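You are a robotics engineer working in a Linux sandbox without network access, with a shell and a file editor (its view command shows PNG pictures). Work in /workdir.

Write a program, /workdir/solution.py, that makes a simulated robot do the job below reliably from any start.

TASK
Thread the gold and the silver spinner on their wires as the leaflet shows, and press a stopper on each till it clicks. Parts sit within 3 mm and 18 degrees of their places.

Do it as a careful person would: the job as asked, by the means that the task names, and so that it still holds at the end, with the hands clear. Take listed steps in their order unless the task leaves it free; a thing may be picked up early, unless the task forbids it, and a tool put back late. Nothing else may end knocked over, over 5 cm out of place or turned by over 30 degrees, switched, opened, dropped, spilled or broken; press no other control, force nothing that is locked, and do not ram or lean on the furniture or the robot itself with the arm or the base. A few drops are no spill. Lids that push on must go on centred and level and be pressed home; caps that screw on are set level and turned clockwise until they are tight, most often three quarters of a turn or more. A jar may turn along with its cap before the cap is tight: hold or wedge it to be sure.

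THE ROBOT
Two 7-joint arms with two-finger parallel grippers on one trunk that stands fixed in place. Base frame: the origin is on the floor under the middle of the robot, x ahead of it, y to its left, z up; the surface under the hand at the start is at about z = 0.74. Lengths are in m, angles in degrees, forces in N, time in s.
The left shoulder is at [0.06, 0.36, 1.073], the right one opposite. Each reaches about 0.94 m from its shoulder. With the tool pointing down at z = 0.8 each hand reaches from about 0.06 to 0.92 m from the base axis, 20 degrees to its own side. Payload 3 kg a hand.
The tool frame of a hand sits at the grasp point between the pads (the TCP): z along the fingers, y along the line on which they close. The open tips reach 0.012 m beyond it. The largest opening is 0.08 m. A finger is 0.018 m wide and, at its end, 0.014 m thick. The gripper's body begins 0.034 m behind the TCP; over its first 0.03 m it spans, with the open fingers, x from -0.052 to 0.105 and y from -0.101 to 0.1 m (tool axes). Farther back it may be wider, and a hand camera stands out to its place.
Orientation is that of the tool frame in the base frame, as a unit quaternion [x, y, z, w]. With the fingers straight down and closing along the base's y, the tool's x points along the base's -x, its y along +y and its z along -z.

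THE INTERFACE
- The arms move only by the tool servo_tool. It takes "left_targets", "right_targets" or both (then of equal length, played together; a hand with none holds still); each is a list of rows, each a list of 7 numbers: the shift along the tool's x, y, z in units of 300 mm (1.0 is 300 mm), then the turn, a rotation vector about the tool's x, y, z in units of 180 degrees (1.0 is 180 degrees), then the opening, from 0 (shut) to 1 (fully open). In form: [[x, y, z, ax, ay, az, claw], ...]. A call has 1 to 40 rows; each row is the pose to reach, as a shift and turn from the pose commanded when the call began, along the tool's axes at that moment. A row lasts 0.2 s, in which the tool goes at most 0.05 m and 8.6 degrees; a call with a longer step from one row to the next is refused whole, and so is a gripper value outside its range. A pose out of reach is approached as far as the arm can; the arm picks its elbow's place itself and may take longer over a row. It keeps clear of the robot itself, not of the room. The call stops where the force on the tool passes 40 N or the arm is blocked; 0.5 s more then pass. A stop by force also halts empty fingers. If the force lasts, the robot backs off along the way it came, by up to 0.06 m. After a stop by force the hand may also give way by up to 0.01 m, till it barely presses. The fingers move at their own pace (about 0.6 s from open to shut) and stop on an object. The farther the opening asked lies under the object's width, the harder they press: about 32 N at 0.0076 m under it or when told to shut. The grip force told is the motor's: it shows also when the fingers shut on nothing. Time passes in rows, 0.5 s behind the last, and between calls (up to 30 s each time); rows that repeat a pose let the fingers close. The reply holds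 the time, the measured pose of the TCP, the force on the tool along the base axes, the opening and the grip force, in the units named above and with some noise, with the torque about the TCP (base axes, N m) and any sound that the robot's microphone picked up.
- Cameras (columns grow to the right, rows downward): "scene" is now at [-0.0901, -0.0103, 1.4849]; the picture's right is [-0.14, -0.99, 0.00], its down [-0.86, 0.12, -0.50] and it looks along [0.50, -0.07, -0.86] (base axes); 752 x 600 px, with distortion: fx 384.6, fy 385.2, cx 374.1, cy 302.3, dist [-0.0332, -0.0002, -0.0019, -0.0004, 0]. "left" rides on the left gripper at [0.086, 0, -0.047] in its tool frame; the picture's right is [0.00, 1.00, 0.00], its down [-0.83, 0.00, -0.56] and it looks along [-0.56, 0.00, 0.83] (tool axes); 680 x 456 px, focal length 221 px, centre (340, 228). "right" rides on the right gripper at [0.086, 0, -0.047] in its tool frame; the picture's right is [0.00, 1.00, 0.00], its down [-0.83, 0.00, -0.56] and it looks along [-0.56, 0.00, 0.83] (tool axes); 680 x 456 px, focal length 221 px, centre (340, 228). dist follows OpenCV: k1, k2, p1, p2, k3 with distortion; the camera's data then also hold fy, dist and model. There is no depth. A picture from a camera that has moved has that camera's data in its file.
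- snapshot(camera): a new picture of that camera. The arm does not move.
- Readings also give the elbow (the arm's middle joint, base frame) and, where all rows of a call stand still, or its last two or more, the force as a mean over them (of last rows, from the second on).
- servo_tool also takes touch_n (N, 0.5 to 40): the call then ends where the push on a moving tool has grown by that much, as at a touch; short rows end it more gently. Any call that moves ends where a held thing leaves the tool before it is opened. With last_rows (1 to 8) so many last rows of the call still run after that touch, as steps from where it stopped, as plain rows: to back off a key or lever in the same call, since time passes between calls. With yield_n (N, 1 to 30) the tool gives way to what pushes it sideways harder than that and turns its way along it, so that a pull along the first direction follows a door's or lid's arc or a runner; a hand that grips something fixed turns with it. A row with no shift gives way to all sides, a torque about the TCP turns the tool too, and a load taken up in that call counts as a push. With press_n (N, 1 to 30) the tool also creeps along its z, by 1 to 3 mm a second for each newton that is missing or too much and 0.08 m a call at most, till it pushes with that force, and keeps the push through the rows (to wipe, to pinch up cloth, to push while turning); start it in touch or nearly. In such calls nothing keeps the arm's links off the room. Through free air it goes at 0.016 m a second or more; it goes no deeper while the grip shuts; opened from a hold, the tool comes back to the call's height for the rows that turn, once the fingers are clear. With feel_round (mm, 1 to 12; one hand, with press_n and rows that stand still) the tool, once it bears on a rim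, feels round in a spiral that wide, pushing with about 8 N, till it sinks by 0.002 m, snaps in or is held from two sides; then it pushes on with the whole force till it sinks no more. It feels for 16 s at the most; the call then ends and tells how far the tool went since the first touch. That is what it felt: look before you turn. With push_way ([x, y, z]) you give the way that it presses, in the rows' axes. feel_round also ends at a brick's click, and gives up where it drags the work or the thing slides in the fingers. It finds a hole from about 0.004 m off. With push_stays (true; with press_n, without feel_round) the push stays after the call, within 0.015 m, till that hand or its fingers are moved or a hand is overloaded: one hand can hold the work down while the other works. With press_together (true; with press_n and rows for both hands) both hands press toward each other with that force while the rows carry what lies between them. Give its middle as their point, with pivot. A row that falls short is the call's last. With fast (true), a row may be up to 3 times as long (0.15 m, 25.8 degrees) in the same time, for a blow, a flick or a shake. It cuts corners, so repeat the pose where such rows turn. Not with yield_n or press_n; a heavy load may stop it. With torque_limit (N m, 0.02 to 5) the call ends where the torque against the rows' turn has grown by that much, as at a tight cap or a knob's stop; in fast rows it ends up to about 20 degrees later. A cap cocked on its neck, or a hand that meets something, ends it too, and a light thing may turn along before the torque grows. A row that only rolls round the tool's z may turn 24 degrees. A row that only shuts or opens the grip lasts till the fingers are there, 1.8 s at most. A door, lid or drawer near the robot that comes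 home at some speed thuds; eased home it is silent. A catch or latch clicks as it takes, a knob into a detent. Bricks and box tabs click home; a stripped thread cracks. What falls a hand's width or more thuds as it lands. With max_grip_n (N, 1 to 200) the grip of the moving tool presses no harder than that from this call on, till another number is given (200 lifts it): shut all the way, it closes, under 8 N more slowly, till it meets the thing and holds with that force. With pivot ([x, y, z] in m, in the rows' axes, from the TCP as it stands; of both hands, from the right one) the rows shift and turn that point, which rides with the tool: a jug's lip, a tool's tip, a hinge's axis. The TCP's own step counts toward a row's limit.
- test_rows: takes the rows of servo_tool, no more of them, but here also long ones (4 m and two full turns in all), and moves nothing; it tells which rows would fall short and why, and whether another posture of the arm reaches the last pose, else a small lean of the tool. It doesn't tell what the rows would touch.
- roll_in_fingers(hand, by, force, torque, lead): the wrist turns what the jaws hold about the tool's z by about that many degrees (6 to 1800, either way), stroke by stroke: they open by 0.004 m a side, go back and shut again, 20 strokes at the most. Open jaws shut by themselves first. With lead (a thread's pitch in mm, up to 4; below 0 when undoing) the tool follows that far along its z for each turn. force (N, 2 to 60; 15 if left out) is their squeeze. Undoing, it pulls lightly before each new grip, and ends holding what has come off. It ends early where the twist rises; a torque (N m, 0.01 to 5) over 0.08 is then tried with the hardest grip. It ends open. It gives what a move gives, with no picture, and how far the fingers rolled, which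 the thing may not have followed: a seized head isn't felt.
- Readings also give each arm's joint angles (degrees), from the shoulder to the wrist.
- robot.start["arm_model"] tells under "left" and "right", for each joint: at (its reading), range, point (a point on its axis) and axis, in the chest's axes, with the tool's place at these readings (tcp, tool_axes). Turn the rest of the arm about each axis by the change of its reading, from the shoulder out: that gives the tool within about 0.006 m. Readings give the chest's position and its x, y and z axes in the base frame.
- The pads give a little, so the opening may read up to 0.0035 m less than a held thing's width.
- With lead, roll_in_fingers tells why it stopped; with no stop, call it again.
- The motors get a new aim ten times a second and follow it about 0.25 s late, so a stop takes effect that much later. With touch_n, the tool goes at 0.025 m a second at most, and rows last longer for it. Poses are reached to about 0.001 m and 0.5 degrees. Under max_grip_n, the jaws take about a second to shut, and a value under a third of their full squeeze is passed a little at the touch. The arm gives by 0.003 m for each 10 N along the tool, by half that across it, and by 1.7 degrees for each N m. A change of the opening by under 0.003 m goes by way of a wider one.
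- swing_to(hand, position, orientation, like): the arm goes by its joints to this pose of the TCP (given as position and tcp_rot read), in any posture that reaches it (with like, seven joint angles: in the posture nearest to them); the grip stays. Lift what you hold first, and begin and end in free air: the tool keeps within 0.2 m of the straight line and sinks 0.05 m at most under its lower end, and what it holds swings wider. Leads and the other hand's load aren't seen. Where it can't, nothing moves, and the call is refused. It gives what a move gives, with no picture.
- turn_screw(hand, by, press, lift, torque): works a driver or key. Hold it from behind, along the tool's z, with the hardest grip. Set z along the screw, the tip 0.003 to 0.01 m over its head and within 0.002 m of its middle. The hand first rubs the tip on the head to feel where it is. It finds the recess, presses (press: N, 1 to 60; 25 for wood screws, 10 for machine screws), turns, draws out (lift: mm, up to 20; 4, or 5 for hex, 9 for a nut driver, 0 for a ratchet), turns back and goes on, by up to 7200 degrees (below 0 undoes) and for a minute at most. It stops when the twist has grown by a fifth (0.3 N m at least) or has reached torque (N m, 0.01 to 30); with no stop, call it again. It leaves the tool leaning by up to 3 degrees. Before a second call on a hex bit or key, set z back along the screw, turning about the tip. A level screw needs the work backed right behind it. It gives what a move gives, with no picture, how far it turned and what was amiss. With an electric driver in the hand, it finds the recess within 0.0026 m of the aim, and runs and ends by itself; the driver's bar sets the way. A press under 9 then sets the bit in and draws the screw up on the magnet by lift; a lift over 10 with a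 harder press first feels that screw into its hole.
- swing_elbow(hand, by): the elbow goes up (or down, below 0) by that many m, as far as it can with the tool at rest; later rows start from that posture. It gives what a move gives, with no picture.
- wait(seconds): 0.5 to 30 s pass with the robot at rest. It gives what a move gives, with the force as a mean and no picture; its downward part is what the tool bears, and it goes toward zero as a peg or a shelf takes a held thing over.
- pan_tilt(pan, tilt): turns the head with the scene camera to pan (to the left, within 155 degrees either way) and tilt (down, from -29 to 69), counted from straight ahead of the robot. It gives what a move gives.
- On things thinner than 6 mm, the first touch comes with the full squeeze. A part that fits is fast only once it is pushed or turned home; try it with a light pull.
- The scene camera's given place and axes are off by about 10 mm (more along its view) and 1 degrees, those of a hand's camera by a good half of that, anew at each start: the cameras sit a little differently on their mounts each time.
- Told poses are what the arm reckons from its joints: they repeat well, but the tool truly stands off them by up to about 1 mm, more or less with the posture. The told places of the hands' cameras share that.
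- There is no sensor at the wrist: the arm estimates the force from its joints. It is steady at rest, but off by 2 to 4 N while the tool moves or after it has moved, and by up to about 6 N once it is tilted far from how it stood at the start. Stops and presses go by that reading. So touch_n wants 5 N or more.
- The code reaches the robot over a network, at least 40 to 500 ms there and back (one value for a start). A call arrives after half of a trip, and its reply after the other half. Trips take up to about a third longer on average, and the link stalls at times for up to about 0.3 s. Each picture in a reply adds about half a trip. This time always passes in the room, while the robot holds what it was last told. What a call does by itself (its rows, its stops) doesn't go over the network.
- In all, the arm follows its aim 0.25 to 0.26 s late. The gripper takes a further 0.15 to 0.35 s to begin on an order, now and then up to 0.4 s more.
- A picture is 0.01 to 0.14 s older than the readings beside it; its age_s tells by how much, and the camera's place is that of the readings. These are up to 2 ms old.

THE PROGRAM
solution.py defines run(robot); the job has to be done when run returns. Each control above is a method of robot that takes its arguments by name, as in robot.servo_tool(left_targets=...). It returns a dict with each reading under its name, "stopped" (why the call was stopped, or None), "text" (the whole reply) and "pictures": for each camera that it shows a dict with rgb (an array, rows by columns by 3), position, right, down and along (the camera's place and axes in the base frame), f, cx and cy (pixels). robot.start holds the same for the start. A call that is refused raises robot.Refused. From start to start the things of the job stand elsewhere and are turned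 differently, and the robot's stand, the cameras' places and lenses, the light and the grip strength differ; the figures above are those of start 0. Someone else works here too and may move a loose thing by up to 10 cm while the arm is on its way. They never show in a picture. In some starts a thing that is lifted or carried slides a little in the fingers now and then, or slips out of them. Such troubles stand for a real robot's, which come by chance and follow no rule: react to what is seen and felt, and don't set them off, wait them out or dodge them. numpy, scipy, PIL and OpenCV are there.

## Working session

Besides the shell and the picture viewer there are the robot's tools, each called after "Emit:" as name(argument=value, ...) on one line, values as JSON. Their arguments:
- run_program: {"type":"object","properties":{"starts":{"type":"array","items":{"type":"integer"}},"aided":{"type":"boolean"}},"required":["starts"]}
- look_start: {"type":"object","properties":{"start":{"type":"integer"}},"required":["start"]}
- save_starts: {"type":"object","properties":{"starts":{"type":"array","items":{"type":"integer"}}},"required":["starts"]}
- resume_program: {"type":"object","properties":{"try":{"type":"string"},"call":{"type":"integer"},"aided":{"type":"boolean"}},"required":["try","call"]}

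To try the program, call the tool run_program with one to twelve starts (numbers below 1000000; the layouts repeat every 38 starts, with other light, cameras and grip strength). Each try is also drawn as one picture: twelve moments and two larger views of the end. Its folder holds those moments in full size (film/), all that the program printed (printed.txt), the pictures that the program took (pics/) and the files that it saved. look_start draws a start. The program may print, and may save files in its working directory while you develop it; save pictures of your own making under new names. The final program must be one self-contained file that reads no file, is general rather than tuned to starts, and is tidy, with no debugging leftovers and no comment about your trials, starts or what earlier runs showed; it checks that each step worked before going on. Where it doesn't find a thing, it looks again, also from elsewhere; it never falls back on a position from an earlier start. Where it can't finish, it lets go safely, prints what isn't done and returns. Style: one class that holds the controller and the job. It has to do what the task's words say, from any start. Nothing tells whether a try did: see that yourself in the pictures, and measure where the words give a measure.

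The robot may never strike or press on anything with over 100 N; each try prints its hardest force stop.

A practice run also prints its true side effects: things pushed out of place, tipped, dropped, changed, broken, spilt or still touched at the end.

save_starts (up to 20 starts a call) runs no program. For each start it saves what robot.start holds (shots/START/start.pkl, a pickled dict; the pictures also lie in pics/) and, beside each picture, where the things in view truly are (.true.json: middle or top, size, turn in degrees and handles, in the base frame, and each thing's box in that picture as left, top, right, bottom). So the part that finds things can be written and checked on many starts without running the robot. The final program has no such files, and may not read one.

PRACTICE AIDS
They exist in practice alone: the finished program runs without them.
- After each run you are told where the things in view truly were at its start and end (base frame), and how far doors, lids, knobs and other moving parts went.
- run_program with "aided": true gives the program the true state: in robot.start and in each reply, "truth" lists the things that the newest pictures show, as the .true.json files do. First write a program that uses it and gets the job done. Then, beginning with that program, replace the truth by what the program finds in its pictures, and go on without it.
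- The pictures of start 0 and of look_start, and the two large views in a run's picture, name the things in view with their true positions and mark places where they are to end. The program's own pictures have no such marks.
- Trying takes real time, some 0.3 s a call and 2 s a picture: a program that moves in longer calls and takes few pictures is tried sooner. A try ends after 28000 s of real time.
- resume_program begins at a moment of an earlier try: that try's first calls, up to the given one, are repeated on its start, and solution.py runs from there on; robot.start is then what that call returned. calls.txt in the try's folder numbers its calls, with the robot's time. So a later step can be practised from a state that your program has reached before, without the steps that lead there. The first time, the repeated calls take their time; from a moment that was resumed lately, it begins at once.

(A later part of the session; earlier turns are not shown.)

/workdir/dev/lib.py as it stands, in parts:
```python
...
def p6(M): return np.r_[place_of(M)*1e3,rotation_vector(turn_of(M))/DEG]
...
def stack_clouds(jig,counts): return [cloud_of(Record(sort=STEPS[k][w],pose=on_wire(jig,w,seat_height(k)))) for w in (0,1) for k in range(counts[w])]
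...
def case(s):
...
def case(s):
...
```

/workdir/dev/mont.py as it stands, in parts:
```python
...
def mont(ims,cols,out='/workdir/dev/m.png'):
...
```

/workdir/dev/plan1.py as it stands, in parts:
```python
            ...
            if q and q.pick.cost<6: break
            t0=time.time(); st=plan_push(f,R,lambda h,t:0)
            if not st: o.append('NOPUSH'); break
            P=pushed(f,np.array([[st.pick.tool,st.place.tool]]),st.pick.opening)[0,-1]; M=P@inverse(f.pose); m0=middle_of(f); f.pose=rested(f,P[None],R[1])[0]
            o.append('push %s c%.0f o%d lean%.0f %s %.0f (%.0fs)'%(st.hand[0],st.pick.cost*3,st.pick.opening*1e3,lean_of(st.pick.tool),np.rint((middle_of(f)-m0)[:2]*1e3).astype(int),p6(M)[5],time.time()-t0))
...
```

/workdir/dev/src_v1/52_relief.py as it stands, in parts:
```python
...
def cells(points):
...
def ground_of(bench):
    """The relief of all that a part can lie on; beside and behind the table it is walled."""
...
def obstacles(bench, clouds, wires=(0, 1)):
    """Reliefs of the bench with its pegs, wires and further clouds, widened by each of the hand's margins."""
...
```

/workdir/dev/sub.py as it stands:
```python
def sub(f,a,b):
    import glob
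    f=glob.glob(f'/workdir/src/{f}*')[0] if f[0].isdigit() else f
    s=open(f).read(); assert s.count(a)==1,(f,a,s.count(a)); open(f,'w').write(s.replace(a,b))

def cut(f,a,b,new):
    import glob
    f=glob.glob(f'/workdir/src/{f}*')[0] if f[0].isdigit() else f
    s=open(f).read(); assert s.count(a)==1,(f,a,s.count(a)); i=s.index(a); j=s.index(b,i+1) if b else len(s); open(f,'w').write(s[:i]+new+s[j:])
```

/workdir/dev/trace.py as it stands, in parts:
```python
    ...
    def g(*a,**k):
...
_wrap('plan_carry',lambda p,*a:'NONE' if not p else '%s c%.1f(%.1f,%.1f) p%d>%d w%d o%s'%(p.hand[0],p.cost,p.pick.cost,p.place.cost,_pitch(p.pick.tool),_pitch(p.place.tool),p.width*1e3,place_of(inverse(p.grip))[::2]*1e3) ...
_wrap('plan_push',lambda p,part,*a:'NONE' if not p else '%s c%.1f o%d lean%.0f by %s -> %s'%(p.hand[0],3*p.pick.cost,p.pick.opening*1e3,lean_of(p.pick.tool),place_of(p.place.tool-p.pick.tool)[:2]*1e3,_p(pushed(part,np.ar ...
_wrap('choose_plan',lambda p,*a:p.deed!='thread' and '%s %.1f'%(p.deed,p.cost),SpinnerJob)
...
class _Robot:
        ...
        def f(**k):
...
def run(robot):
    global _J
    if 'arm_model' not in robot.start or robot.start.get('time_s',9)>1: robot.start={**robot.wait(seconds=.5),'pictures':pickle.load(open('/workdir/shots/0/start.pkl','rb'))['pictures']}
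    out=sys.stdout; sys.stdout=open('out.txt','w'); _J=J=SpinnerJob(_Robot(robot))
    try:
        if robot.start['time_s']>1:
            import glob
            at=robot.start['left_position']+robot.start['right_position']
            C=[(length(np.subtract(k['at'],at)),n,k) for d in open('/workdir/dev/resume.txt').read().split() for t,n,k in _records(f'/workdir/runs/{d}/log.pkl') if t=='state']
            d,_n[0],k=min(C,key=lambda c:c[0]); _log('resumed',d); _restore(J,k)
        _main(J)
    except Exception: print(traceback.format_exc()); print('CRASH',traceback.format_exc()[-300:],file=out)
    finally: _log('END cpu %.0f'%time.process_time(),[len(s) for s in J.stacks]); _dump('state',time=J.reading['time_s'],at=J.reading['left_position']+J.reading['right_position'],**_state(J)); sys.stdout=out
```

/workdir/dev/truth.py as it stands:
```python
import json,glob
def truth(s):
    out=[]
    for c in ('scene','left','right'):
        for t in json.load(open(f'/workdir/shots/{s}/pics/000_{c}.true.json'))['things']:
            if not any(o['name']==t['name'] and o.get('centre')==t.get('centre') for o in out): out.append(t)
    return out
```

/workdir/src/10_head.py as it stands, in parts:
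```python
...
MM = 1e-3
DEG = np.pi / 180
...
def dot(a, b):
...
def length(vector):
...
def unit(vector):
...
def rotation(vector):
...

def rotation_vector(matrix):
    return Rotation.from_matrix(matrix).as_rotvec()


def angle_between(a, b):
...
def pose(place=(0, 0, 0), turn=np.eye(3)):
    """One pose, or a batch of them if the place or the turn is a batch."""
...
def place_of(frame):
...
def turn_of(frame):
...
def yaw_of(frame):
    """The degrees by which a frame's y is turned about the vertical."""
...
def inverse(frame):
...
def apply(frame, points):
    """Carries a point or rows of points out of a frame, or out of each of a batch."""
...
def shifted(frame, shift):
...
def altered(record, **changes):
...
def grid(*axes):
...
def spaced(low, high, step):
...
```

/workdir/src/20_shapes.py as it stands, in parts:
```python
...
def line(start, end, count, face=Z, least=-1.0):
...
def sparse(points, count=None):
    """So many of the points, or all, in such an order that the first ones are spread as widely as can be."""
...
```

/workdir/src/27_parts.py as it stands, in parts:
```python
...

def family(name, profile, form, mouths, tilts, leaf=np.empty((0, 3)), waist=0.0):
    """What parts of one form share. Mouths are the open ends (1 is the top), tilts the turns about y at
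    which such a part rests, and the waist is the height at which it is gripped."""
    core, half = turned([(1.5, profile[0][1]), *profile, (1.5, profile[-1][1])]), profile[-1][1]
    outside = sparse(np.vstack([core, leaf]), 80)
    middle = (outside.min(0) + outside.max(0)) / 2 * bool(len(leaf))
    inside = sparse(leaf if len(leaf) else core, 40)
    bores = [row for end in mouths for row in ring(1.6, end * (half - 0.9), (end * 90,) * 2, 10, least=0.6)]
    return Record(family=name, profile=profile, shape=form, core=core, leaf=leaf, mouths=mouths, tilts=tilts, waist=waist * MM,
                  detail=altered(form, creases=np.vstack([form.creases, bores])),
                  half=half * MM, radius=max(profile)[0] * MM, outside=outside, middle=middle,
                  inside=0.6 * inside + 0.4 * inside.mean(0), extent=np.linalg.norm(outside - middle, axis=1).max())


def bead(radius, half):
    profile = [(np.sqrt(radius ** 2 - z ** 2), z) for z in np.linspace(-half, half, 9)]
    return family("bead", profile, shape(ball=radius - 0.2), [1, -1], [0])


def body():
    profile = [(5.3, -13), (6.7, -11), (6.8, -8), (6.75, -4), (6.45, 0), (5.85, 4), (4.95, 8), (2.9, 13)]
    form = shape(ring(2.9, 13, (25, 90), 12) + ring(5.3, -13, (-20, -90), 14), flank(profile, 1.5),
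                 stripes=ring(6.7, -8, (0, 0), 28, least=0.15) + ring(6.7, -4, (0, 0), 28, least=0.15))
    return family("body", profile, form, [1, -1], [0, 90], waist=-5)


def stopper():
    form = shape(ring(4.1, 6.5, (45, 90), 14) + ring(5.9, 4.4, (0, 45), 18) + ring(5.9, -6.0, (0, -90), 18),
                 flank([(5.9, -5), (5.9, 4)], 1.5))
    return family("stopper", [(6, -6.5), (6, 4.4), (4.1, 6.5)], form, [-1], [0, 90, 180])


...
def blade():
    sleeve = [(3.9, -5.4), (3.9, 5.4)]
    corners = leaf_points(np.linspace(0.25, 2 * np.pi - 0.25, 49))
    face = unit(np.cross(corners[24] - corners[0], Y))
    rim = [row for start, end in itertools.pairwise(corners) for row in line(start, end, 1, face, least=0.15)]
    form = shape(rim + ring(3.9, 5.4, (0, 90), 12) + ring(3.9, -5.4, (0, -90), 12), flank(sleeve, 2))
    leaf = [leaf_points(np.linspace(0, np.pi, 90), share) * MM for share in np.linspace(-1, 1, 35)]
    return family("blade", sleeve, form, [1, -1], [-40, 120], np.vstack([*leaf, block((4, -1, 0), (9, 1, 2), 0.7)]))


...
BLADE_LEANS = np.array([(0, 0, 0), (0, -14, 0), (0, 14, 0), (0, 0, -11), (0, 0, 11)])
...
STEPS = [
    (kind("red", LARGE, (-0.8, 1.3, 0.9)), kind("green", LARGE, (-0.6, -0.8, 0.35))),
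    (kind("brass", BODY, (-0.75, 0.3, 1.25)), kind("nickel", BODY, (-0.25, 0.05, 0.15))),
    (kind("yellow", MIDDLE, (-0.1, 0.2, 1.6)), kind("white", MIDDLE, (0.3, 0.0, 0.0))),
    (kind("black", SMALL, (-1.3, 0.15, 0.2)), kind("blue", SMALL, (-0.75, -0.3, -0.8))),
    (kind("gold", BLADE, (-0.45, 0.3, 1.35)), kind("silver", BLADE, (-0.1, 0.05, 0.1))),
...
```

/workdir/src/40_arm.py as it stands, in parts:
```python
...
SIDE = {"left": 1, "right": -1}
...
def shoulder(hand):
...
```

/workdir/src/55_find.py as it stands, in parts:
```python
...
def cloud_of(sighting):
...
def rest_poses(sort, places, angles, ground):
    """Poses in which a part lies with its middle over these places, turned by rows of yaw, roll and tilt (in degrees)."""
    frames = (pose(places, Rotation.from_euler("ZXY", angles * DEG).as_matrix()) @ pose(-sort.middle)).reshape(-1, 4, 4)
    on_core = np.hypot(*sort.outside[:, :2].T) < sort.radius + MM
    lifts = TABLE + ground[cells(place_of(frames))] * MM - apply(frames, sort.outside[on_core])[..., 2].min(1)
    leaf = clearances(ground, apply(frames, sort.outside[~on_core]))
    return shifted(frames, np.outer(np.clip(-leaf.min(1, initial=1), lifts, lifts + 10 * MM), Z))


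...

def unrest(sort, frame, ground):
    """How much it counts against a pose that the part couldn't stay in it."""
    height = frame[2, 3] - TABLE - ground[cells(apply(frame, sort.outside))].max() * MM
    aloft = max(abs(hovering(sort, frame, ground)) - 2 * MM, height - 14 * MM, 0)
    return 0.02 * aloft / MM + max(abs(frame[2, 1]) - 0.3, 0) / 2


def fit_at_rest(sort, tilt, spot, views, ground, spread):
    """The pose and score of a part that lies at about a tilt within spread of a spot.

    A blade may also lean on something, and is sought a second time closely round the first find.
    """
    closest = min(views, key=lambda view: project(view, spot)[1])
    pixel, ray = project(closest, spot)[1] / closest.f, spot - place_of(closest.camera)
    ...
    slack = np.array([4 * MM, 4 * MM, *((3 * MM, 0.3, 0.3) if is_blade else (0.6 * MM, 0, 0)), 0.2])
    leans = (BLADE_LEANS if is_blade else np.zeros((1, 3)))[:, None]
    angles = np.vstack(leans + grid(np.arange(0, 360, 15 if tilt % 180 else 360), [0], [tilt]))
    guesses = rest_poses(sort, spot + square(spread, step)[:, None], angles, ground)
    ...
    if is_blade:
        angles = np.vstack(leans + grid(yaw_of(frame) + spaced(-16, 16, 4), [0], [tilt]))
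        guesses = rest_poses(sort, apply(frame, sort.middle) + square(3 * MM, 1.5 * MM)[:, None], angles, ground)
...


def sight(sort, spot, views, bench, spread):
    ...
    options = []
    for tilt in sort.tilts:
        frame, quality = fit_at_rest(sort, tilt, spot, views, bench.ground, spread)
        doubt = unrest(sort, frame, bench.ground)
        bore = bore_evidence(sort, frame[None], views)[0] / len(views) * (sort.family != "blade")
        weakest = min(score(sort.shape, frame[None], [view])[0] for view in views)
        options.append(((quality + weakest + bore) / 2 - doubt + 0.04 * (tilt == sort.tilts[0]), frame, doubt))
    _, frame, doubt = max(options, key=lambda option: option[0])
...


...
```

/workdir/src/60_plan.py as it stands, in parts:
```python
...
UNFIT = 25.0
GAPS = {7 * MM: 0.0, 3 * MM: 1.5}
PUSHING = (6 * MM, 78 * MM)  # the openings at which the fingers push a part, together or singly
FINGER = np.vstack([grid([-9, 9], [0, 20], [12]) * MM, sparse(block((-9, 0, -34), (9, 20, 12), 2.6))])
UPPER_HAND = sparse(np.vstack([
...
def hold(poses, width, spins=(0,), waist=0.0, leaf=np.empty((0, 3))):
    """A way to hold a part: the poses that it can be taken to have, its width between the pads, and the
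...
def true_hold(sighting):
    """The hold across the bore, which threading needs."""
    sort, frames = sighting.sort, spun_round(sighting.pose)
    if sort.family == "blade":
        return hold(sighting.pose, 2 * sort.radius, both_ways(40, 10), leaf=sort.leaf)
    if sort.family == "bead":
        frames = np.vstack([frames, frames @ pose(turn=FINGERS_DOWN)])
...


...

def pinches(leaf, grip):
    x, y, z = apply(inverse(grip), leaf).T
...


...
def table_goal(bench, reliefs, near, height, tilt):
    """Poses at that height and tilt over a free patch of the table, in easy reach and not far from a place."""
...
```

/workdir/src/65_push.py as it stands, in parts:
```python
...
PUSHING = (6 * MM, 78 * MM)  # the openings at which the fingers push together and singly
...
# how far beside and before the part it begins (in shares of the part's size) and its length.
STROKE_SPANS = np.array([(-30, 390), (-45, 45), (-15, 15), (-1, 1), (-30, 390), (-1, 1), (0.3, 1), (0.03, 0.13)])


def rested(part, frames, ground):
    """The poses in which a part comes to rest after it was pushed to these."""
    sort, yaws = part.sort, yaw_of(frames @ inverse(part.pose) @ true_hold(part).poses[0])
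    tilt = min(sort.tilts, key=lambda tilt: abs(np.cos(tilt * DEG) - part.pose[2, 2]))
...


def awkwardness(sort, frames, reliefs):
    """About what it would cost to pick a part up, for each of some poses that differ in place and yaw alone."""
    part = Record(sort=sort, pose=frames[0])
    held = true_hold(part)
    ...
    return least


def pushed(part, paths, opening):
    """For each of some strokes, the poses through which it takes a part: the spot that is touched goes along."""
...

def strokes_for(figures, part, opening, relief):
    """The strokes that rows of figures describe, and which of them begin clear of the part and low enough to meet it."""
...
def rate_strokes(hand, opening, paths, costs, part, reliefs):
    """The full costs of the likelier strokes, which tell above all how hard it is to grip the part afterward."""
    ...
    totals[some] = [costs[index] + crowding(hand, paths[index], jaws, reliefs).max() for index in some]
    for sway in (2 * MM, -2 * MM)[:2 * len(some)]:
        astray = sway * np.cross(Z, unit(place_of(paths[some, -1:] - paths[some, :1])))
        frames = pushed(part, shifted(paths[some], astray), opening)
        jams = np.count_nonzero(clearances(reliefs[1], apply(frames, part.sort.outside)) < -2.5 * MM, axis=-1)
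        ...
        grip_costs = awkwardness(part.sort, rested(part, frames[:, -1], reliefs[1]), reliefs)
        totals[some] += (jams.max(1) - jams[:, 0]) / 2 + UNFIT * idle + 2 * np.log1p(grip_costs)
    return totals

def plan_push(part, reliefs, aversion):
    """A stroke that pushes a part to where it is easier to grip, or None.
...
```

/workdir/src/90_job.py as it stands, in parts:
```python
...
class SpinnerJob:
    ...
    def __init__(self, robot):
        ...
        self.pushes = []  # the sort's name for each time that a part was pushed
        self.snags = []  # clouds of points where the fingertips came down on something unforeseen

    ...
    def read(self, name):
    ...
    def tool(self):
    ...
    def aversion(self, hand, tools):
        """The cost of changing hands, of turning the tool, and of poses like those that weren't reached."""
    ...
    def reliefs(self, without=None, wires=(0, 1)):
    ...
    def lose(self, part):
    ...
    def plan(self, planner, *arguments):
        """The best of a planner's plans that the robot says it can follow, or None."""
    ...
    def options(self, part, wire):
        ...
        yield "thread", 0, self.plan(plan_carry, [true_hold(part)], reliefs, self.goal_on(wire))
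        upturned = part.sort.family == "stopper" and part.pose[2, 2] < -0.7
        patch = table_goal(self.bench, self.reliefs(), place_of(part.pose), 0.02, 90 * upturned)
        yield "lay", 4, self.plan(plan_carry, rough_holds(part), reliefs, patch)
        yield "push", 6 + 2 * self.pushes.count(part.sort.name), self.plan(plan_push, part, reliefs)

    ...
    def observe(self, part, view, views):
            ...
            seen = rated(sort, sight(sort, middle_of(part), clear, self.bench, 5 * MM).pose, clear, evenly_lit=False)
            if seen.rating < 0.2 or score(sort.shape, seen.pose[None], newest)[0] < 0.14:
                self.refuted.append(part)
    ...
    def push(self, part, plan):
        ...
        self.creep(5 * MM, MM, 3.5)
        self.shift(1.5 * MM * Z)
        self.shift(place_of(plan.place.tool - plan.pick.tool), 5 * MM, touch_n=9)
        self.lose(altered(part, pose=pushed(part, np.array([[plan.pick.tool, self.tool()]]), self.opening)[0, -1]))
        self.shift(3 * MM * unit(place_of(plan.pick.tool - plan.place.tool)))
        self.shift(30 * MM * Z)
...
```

```bash
cd /workdir && export OMP_NUM_THREADS=1 && cp -r src old/src_026 && cat > /tmp/e.py <<'EOF'
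import sys; sys.path.insert(0,'/workdir/dev')
from sub import *
sub('27','''def family(name, profile, form, mouths, tilts, leaf=np.empty((0, 3)), waist=0.0):
    """What parts of one form share. Mouths are the open ends (1 is the top), tilts the turns about y at
    which such a part rests, and the waist is the height at which it is gripped."""''','''def family(name, profile, form, mouths, rests, leaf=np.empty((0, 3)), waist=0.0):
    """What parts of one form share. Mouths are the open ends (1 is the top), rests the rolls and tilts in degrees
    at which such a part lies, the likeliest first, and the waist is the height at which it is gripped."""''')
sub('27','''    return Record(family=name, profile=profile, shape=form, core=core, leaf=leaf, mouths=mouths, tilts=tilts, waist=waist * MM,
                  detail=altered(form, creases=np.vstack([form.creases, bores])),
''','''    return Record(family=name, profile=profile, shape=form, core=core, leaf=leaf, mouths=mouths, waist=waist * MM,
                  rests=np.insert(rests, 0, 0, axis=1), detail=altered(form, creases=np.vstack([form.creases, bores])),
''')
sub('27','[1, -1], [0])','[1, -1], [(0, 0)])')
sub('27','[0, 90], waist','[(0, 0), (0, 90)], waist')
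sub('27','[0, 90, 180])','[(0, 0), (0, 90), (0, 180)])')
sub('27','''[1, -1], [-40, 120], np.vstack(''','''[1, -1], [(0, -40), (0, 120), (-67, -80), (67, -80)],
                  np.vstack(''')
sub('10','''def rotation_vector(matrix):''','''def yawed_rolled_tilted(degrees):
    return Rotation.from_euler("ZXY", degrees * DEG).as_matrix()


def rotation_vector(matrix):''')
sub('55','''pose(places, Rotation.from_euler("ZXY", angles * DEG).as_matrix())''','''pose(places, yawed_rolled_tilted(angles))''')
sub('55','''def unrest(sort, frame, ground):''','''def nearest_rest(sort, frame):
    """The number of the rest that a pose is most like, and the angle between them."""
    angles = angle_between(yawed_rolled_tilted(sort.rests)[:, 2], frame[2, :3])
    return angles.argmin(), angles.min()


def unrest(sort, frame, ground):''')
sub('55','max(abs(frame[2, 1]) - 0.3, 0) / 2','max(nearest_rest(sort, frame)[1] - 19 * DEG, 0) / 2')
sub('55','''def fit_at_rest(sort, tilt, spot, views, ground, spread):
    """The pose and score of a part that lies at about a tilt within spread of a spot.''','''def fit_at_rest(sort, rest, spot, views, ground, spread):
    """The pose and score of a part that lies at one of its rests within spread of a spot.''')
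sub('55','''    leans = (BLADE_LEANS if is_blade else np.zeros((1, 3)))[:, None]
    angles = np.vstack(leans + grid(np.arange(0, 360, 15 if tilt % 180 else 360), [0], [tilt]))''','''    leans = rest + BLADE_LEANS[:None if is_blade and not rest[1] else 1, None]
    angles = np.vstack(leans + np.outer(np.arange(0, 360, 15 if rest[2] % 180 else 360), X))''')
sub('55','''leans + grid(yaw_of(frame) + spaced(-16, 16, 4), [0], [tilt]))''','''leans + np.outer(yaw_of(turn_of(frame) @ yawed_rolled_tilted(rest).T) + spaced(-16, 16, 4), X))''')
sub('55','''    for tilt in sort.tilts:
        frame, quality = fit_at_rest(sort, tilt, spot,''','''    for number, rest in enumerate(sort.rests):
        frame, quality = fit_at_rest(sort, rest, spot,''')
sub('55','''        doubt = unrest(sort, frame, bench.ground)
''','''        doubt = unrest(sort, frame, bench.ground) + 0.05 * bool(rest[1])
''')
sub('55','0.04 * (tilt == sort.tilts[0])','0.04 * (number == 0)')
sub('60','''PUSHING = (6 * MM, 78 * MM)  # the openings at which the fingers push a part, together or singly
''','')
sub('60','''    if sort.family == "blade":
        return [hold(rolled,''','''    if sort.family == "blade":
        middle = pose(place_of(frame), rotation(np.arctan2(frame[1, 0], frame[0, 0]) * Z))
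        return [hold(rolled,''')
sub('60','''def pinches(leaf, grip):''','''def righting_tilt(part):
    """The degrees by which to tilt a roughly held part, so that it comes to lie better than it did."""
    if nearest_rest(part.sort, part.pose)[0] < 2:
        return 0
    return 90 if part.sort.family == "stopper" else -35


def pinches(leaf, grip):''')
sub('90','''        upturned = part.sort.family == "stopper" and part.pose[2, 2] < -0.7
        patch = table_goal(self.bench, self.reliefs(), place_of(part.pose), 0.02, 90 * upturned)
''','''        patch = table_goal(self.bench, self.reliefs(), place_of(part.pose), 0.02, righting_tilt(part))
''')
sub('90','''if seen.rating < 0.2 or''','''if seen.rating < (0.25 if sort.family == "blade" else 0.2) or''')
cut('90','''        self.shift(1.5 * MM * Z)
''','''        self.shift(3 * MM * unit''','''        for lift in (2 * MM, MM):
            self.shift(lift * Z)
            if self.shift(place_of(plan.place.tool - self.tool()) * [1, 1, 0], 5 * MM, touch_n=10):
                break
        part.pose = pushed(part, np.array([[plan.pick.tool, self.tool()]]), self.opening, 0.5)[0, -1]
        self.lose(part)
''')
sub('90','self.plan(plan_push, part, reliefs)','self.plan(plan_push, part, reliefs, self.strokes)')
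sub('90','''        self.snags = []  # clouds''','''        self.strokes = []  # the figures of the best strokes that were planned so far
        self.snags = []  # clouds''')
cut('65','''    sort, yaws = part.sort''','''

def awkwardness''','''    sort, rest = part.sort, part.sort.rests[nearest_rest(part.sort, part.pose)[0]]
    yaws = yaw_of(turn_of(frames @ inverse(part.pose) @ true_hold(part).poses[0]) @ yawed_rolled_tilted(rest).T)
    return rest_poses(sort, apply(frames, sort.middle), rest + np.outer(yaws, X), ground)
''')
cut('65','def pushed(','def strokes_for','''def pushed(part, paths, opening, friction):
    """For each of some strokes, the poses through which it slides a part, given the friction at the finger."""
    frames, stride = [np.tile(part.pose, (len(paths), 1, 1))], place_of(paths[:, -1] - paths[:, 0]) / 80
    for count in range(80):
        tools, points = shifted(paths[:, 0], count * stride), apply(frames[-1], part.sort.outside)
        away = apply(inverse(tools), points)
        away[..., 1] -= np.sign(away[..., 1]) * (opening / 2 + 7 * MM)
        away -= np.clip(away, *FINGER_CORE)
        contact, middle = (np.arange(len(paths)), length(away).argmin(1)), apply(frames[-1], part.sort.middle)
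        normal = unit(np.einsum("nij,nj->ni", turn_of(tools), away[contact]) * [1, 1, 0] + 0.01 * stride)
        sideways, lever = np.cross(Z, normal), np.cross(Z, points[contact] - middle) / part.sort.footing
        sticking = stride - lever * (dot(lever, stride) / (1 + dot(lever, lever)))[:, None]
        slant = np.clip(dot(sticking, sideways) / np.maximum(dot(sticking, normal), 1e-9), -friction, friction)
        force = normal + slant[:, None] * sideways
        depth = np.clip(4 * MM - length(away[contact]), 0, 1.5 * length(stride))
        shift = force * (depth / np.maximum(1 + dot(lever, force) * dot(lever, normal), 0.5))[:, None]
        turn = rotation(np.outer(dot(lever, shift) / part.sort.footing, Z))
        frames.append(pose(middle + shift, turn) @ pose(-middle) @ frames[-1])
    return np.stack(frames[::5], 1)


''')
sub('65','''STROKE_SPANS = np''','''STROKE_SPANS =  np''')
cut('65','STROKE_SPANS =  np','\n','''STROKE_SPANS = np.array([(-30, 390), (-45, 45), (-15, 15), (-1, 1), (-30, 390), (-1, 1), (0.3, 1), (0.03, 0.13)])
FINGER_CORE = np.array([(-5, -3.5, -200), (5, 3.5, 10)]) * MM  # a box that lies 4 mm under the skin of a finger''')
sub('27','''inside=0.6 * inside + 0.4 * inside.mean(0), extent=np.linalg.norm(outside - middle, axis=1).max())''','''inside=0.6 * inside + 0.4 * inside.mean(0), extent=extent, footing=0.85 * extent)''')
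sub('27','''    inside = sparse(leaf if len(leaf) else core, 40)
''','''    inside, extent = sparse(leaf if len(leaf) else core, 40), length(outside - middle).max()
''')
sub('65','''    for sway in (2 * MM, -2 * MM)[:2 * len(some)]:''','''    for sway, friction in ((2 * MM, 0.2), (-2 * MM, 0.2), (0, 1.0))[:3 * len(some)]:''')
sub('65','astray), opening)','astray), opening, friction)')
sub('65','''(jams.max(1) - jams[:, 0]) / 2 + UNFIT * idle + 2 * np.log1p(grip_costs)''','''(jams.max(1) - jams[:, 0] + UNFIT * idle + 4 * np.log1p(grip_costs)) / 3''')
cut('65','def plan_push(',None,'''def plan_push(part, reliefs, favourites, aversion):
    """A stroke that pushes a part to where it is easier to grip, or None. Its figures join the favourites.

    Strokes are drawn by lot, and then again and again ever closer round the best ones.
    """
    def best_of(figures, hand, opening):
        paths, usable = strokes_for(figures, part, opening, reliefs[3])
        costs = rate_strokes(hand, opening, paths, np.where(usable, aversion(hand, paths[:, 0]), np.inf), part, reliefs)
        best = np.argsort(costs)[:12]
        pick = Record(tool=paths[best[0], 0], opening=opening, cost=(costs[best[0]] + 20 * opening) / 3)
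        return Record(hand=hand, pick=pick, place=Record(tool=paths[best[0], -1]), figures=figures[best])

    def near(figures, spread, count):
        return np.vstack([figures, np.clip(lots.normal(np.tile(figures, (count, 1)), spread * (high - low)), low, high)])

    lots, (low, high) = np.random.default_rng(len(favourites)), STROKE_SPANS.T
    drawn = np.vstack([*(near(figures, 0.01, 15) for figures in favourites[-3:]), lots.uniform(low, high, (15000, len(low)))])
    plans = [best_of(drawn, hand, opening) for hand in SIDE for opening in PUSHING]
    for spread, count in ((0.08, 2), (0.05, 1), (0.025, 1)):
        plans.sort(key=lambda plan: plan.pick.cost)
        plans = [best_of(near(plan.figures, spread, 150), plan.hand, plan.pick.opening) for plan in plans[:count]]
    favourites.append(plans[0].figures[:1])
    return plans[0] if plans[0].pick.cost < UNFIT / 2 else None
''')
sub('dev/trace.py','p.pick.opening)[0,-1]','p.pick.opening,.5)[0,-1]')
sub('dev/plan1.py','st.pick.opening)[0,-1]','st.pick.opening,.5)[0,-1]')
sub('dev/plan1.py','plan_push(f,R,','plan_push(f,R,[],')
EOF
python /tmp/e.py && grep -n "tilts" src/*.py dev/*.py | head; (timeout 560 python dev/plan1.py '[15,37,3]' > /tmp/a.txt 2>&1 & timeout 560 python dev/plan1.py '[6,13,4,11,20,24,35]' > /tmp/b.txt 2>&1; wait; cat /tmp/a.txt /tmp/b.txt)
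```

```text
src/27_parts.py:5:    """What parts of one form share. Mouths are the open ends (1 is the top), rests the rolls and tilts in degrees
15 gold blade t40 d - r - | push l c29 o6 lean42 [-11  30] 27 (15s) | d - r - | push l c10 o78 lean14 [-10  86] 82 (18s) | DIRECT l c8.5(3.9,1.2) p0>40 w7 o[-4.  9.]
37 silver blade t40 d - r - | NOPUSH
3 gold blade t119 d - r - | push l c27 o6 lean27 [ 2 41] -41 (15s) | d - r 16 | push l c22 o6 lean36 [-13 -39] -22 (16s) | d - r 8 | push l c9 o6 lean26 [26 65] -65 (15s) | DIRECT l c15.5(0.7,13.5) p30>-90 w7 o[-3.  7.]
6 silver blade t40 d - r 15 | push r c2 o6 lean14 [-12  -4] 30 (16s) | DIRECT r c4.3(1.8,0.4) p-20>20 w7 o[-3.  8.]
13 silver blade t40 d - r - | push r c9 o78 lean39 [-4 48] 55 (19s) | DIRECT r c8.3(4.2,0.8) p10>-30 w7 o[5. 9.]
4 gold blade t51 d - r 3
4 silver blade t40 d - r - | push r c6 o78 lean14 [-2 28] -22 (18s) | DIRECT r c6.3(3.8,1.2) p0>-40 w7 o[3. 7.]
11 gold blade t40 d - r - | push l c6 o78 lean32 [-40   0] 81 (19s) | DIRECT r c7.4(3.9,1.3) p20>-20 w7 o[2. 9.]
20 silver blade t40 d - r - | push r c1 o6 lean6 [-25 -71] -47 (18s) | DIRECT r c6.0(2.2,2.5) p0>-40 w7 o[3. 7.]
24 gold blade t40 d - r - | push r c1 o6 lean6 [-34 -77] -79 (26s) | DIRECT r c2.4(0.1,1.0) p0>40 w7 o[-3.  7.]
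35 gold blade t40 d - r - | push l c1 o6 lean1 [-17  41] 84 (19s) | DIRECT l c8.7(0.3,7.1) p0>40 w7 o[-3.  7.]
```

```bash
cd /workdir && export OMP_NUM_THREADS=1 && python - <<'EOF'
import sys; sys.path.insert(0,'/workdir/dev')
from sub import *
sub('27','[(0, 0), (0, 90)], waist','[(0, 0), (0, -90)], waist')
sub('27','[(0, 0), (0, 90), (0, 180)])','[(0, 0), (0, -90), (0, 180)])')
EOF
cat > dev/jig2.py <<'EOF'
exec(open('/workdir/dev/lib.py').read())
ims=[]
for s,name in ((5,'grey'),(8,'nickel'),(37,'silver bl')):
    b,L=case(s); f=max([f for f in L if f.sort.name.startswith(name)],key=lambda f:f.pose[0,3]); step=next(k for k,st in enumerate(STEPS) if any(f.sort is d for d in st))
    C=[cloud_of(g) for g in L if g is not f and any(g.sort is d for st in STEPS[step+1:] for d in st)]
    print(s,name,p6(b.jig),place_of(f.pose))
    t0=time.time()
    for dy in (-40,-20,0,20,40):
        o=[]
        for dx in (-60,-45,-30,-15,0,15,30,45,60):
            c=altered(b,jig=b.jig@pose([dx*MM,dy*MM,0])); c.ground=ground_of(c); R=obstacles(c,C+stack_clouds(c.jig,[step+1,step]))
            o.append('%6.0f'%min(awkwardness(f.sort,f.pose[None],R)[0],9999))
        print('%4d'%dy,''.join(o))
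    print((time.time()-t0)/45)
    R=obstacles(b,C)[1]; im=cv2.applyColorMap(np.uint8(np.minimum(np.sqrt(R.astype(float))*25,255)),cv2.COLORMAP_BONE)[...,::-1].copy(); im[cells(cloud_of(f))]=(255,0,0)
    for h in SIDE: cv2.line(im,tuple(int(v) for v in cells(shoulder(h))[::-1]),tuple(int(v) for v in cells(place_of(f.pose))[::-1]),(0,200,0),1)
    c=cells(place_of(f.pose)); ims.append(im[c[0]-300:c[0]+60,c[1]-200:c[1]+200][::-1,::-1])
mont(ims,3)
EOF
python dev/jig2.py
```

```text
5 grey [740.57  11.51 740.     0.    -0.   -76.66] [0.87 0.04 0.75]
 -40    796  1102  1460  1416   395    56    24     9     8
 -20    663  1133  1526  1526   101   145    43    11     8
   0    696  1079   814   852   629   372   156     9    10
  20   1157   970   752   512   551   654   185    10   357
  40   1928  3676   777   428   539  2222  1360  1169  2249
0.16349755393134224
8 nickel [776.11   0.36 740.     0.     0.   -95.72] [0.85 0.   0.75]
 -40    106    83     9   140   495     9   448     6     5
 -20    106     6   228   136     8     6  1146   240    24
   0    406     6  1830  1095   229   681   409    40   141
  20    998  1372  1885  1549  4216  3571   941   758   689
  40   2493  1795  1815  2620  2120  2374  3023  3778  1902
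0.15546663602193198
37 silver bl [644.83  -7.13 740.     0.    -0.   -80.96] [ 0.86 -0.01  0.74]
 -40   5478  5478  5478  5478  5478  5478  5478  5478  5478
 -20   5478  5478  5478  5478  5478  5478  5478  5478  5478
   0   5478  5478  5478  5478  5478  5478  5478  5478  5478
  20   5478  5478  5478  5478  5478  5478  5478  5478  5478
  40   5478  5478  5478  5478  5478  5478  5478  5478  5478
0.15606010225084094
```

View /workdir/dev/m.png

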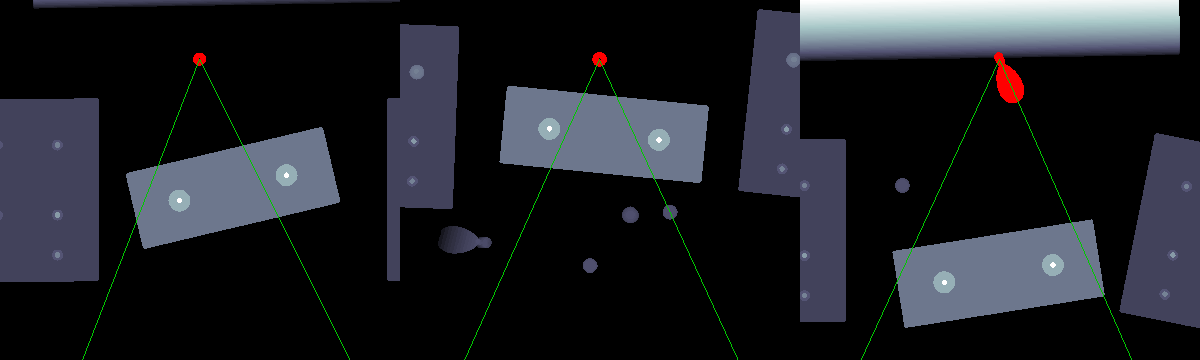

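```bash
cd /workdir && cat src/*.py dev/trace.py > solution.py && python -c "import solution"
```

```text
(no output)
```

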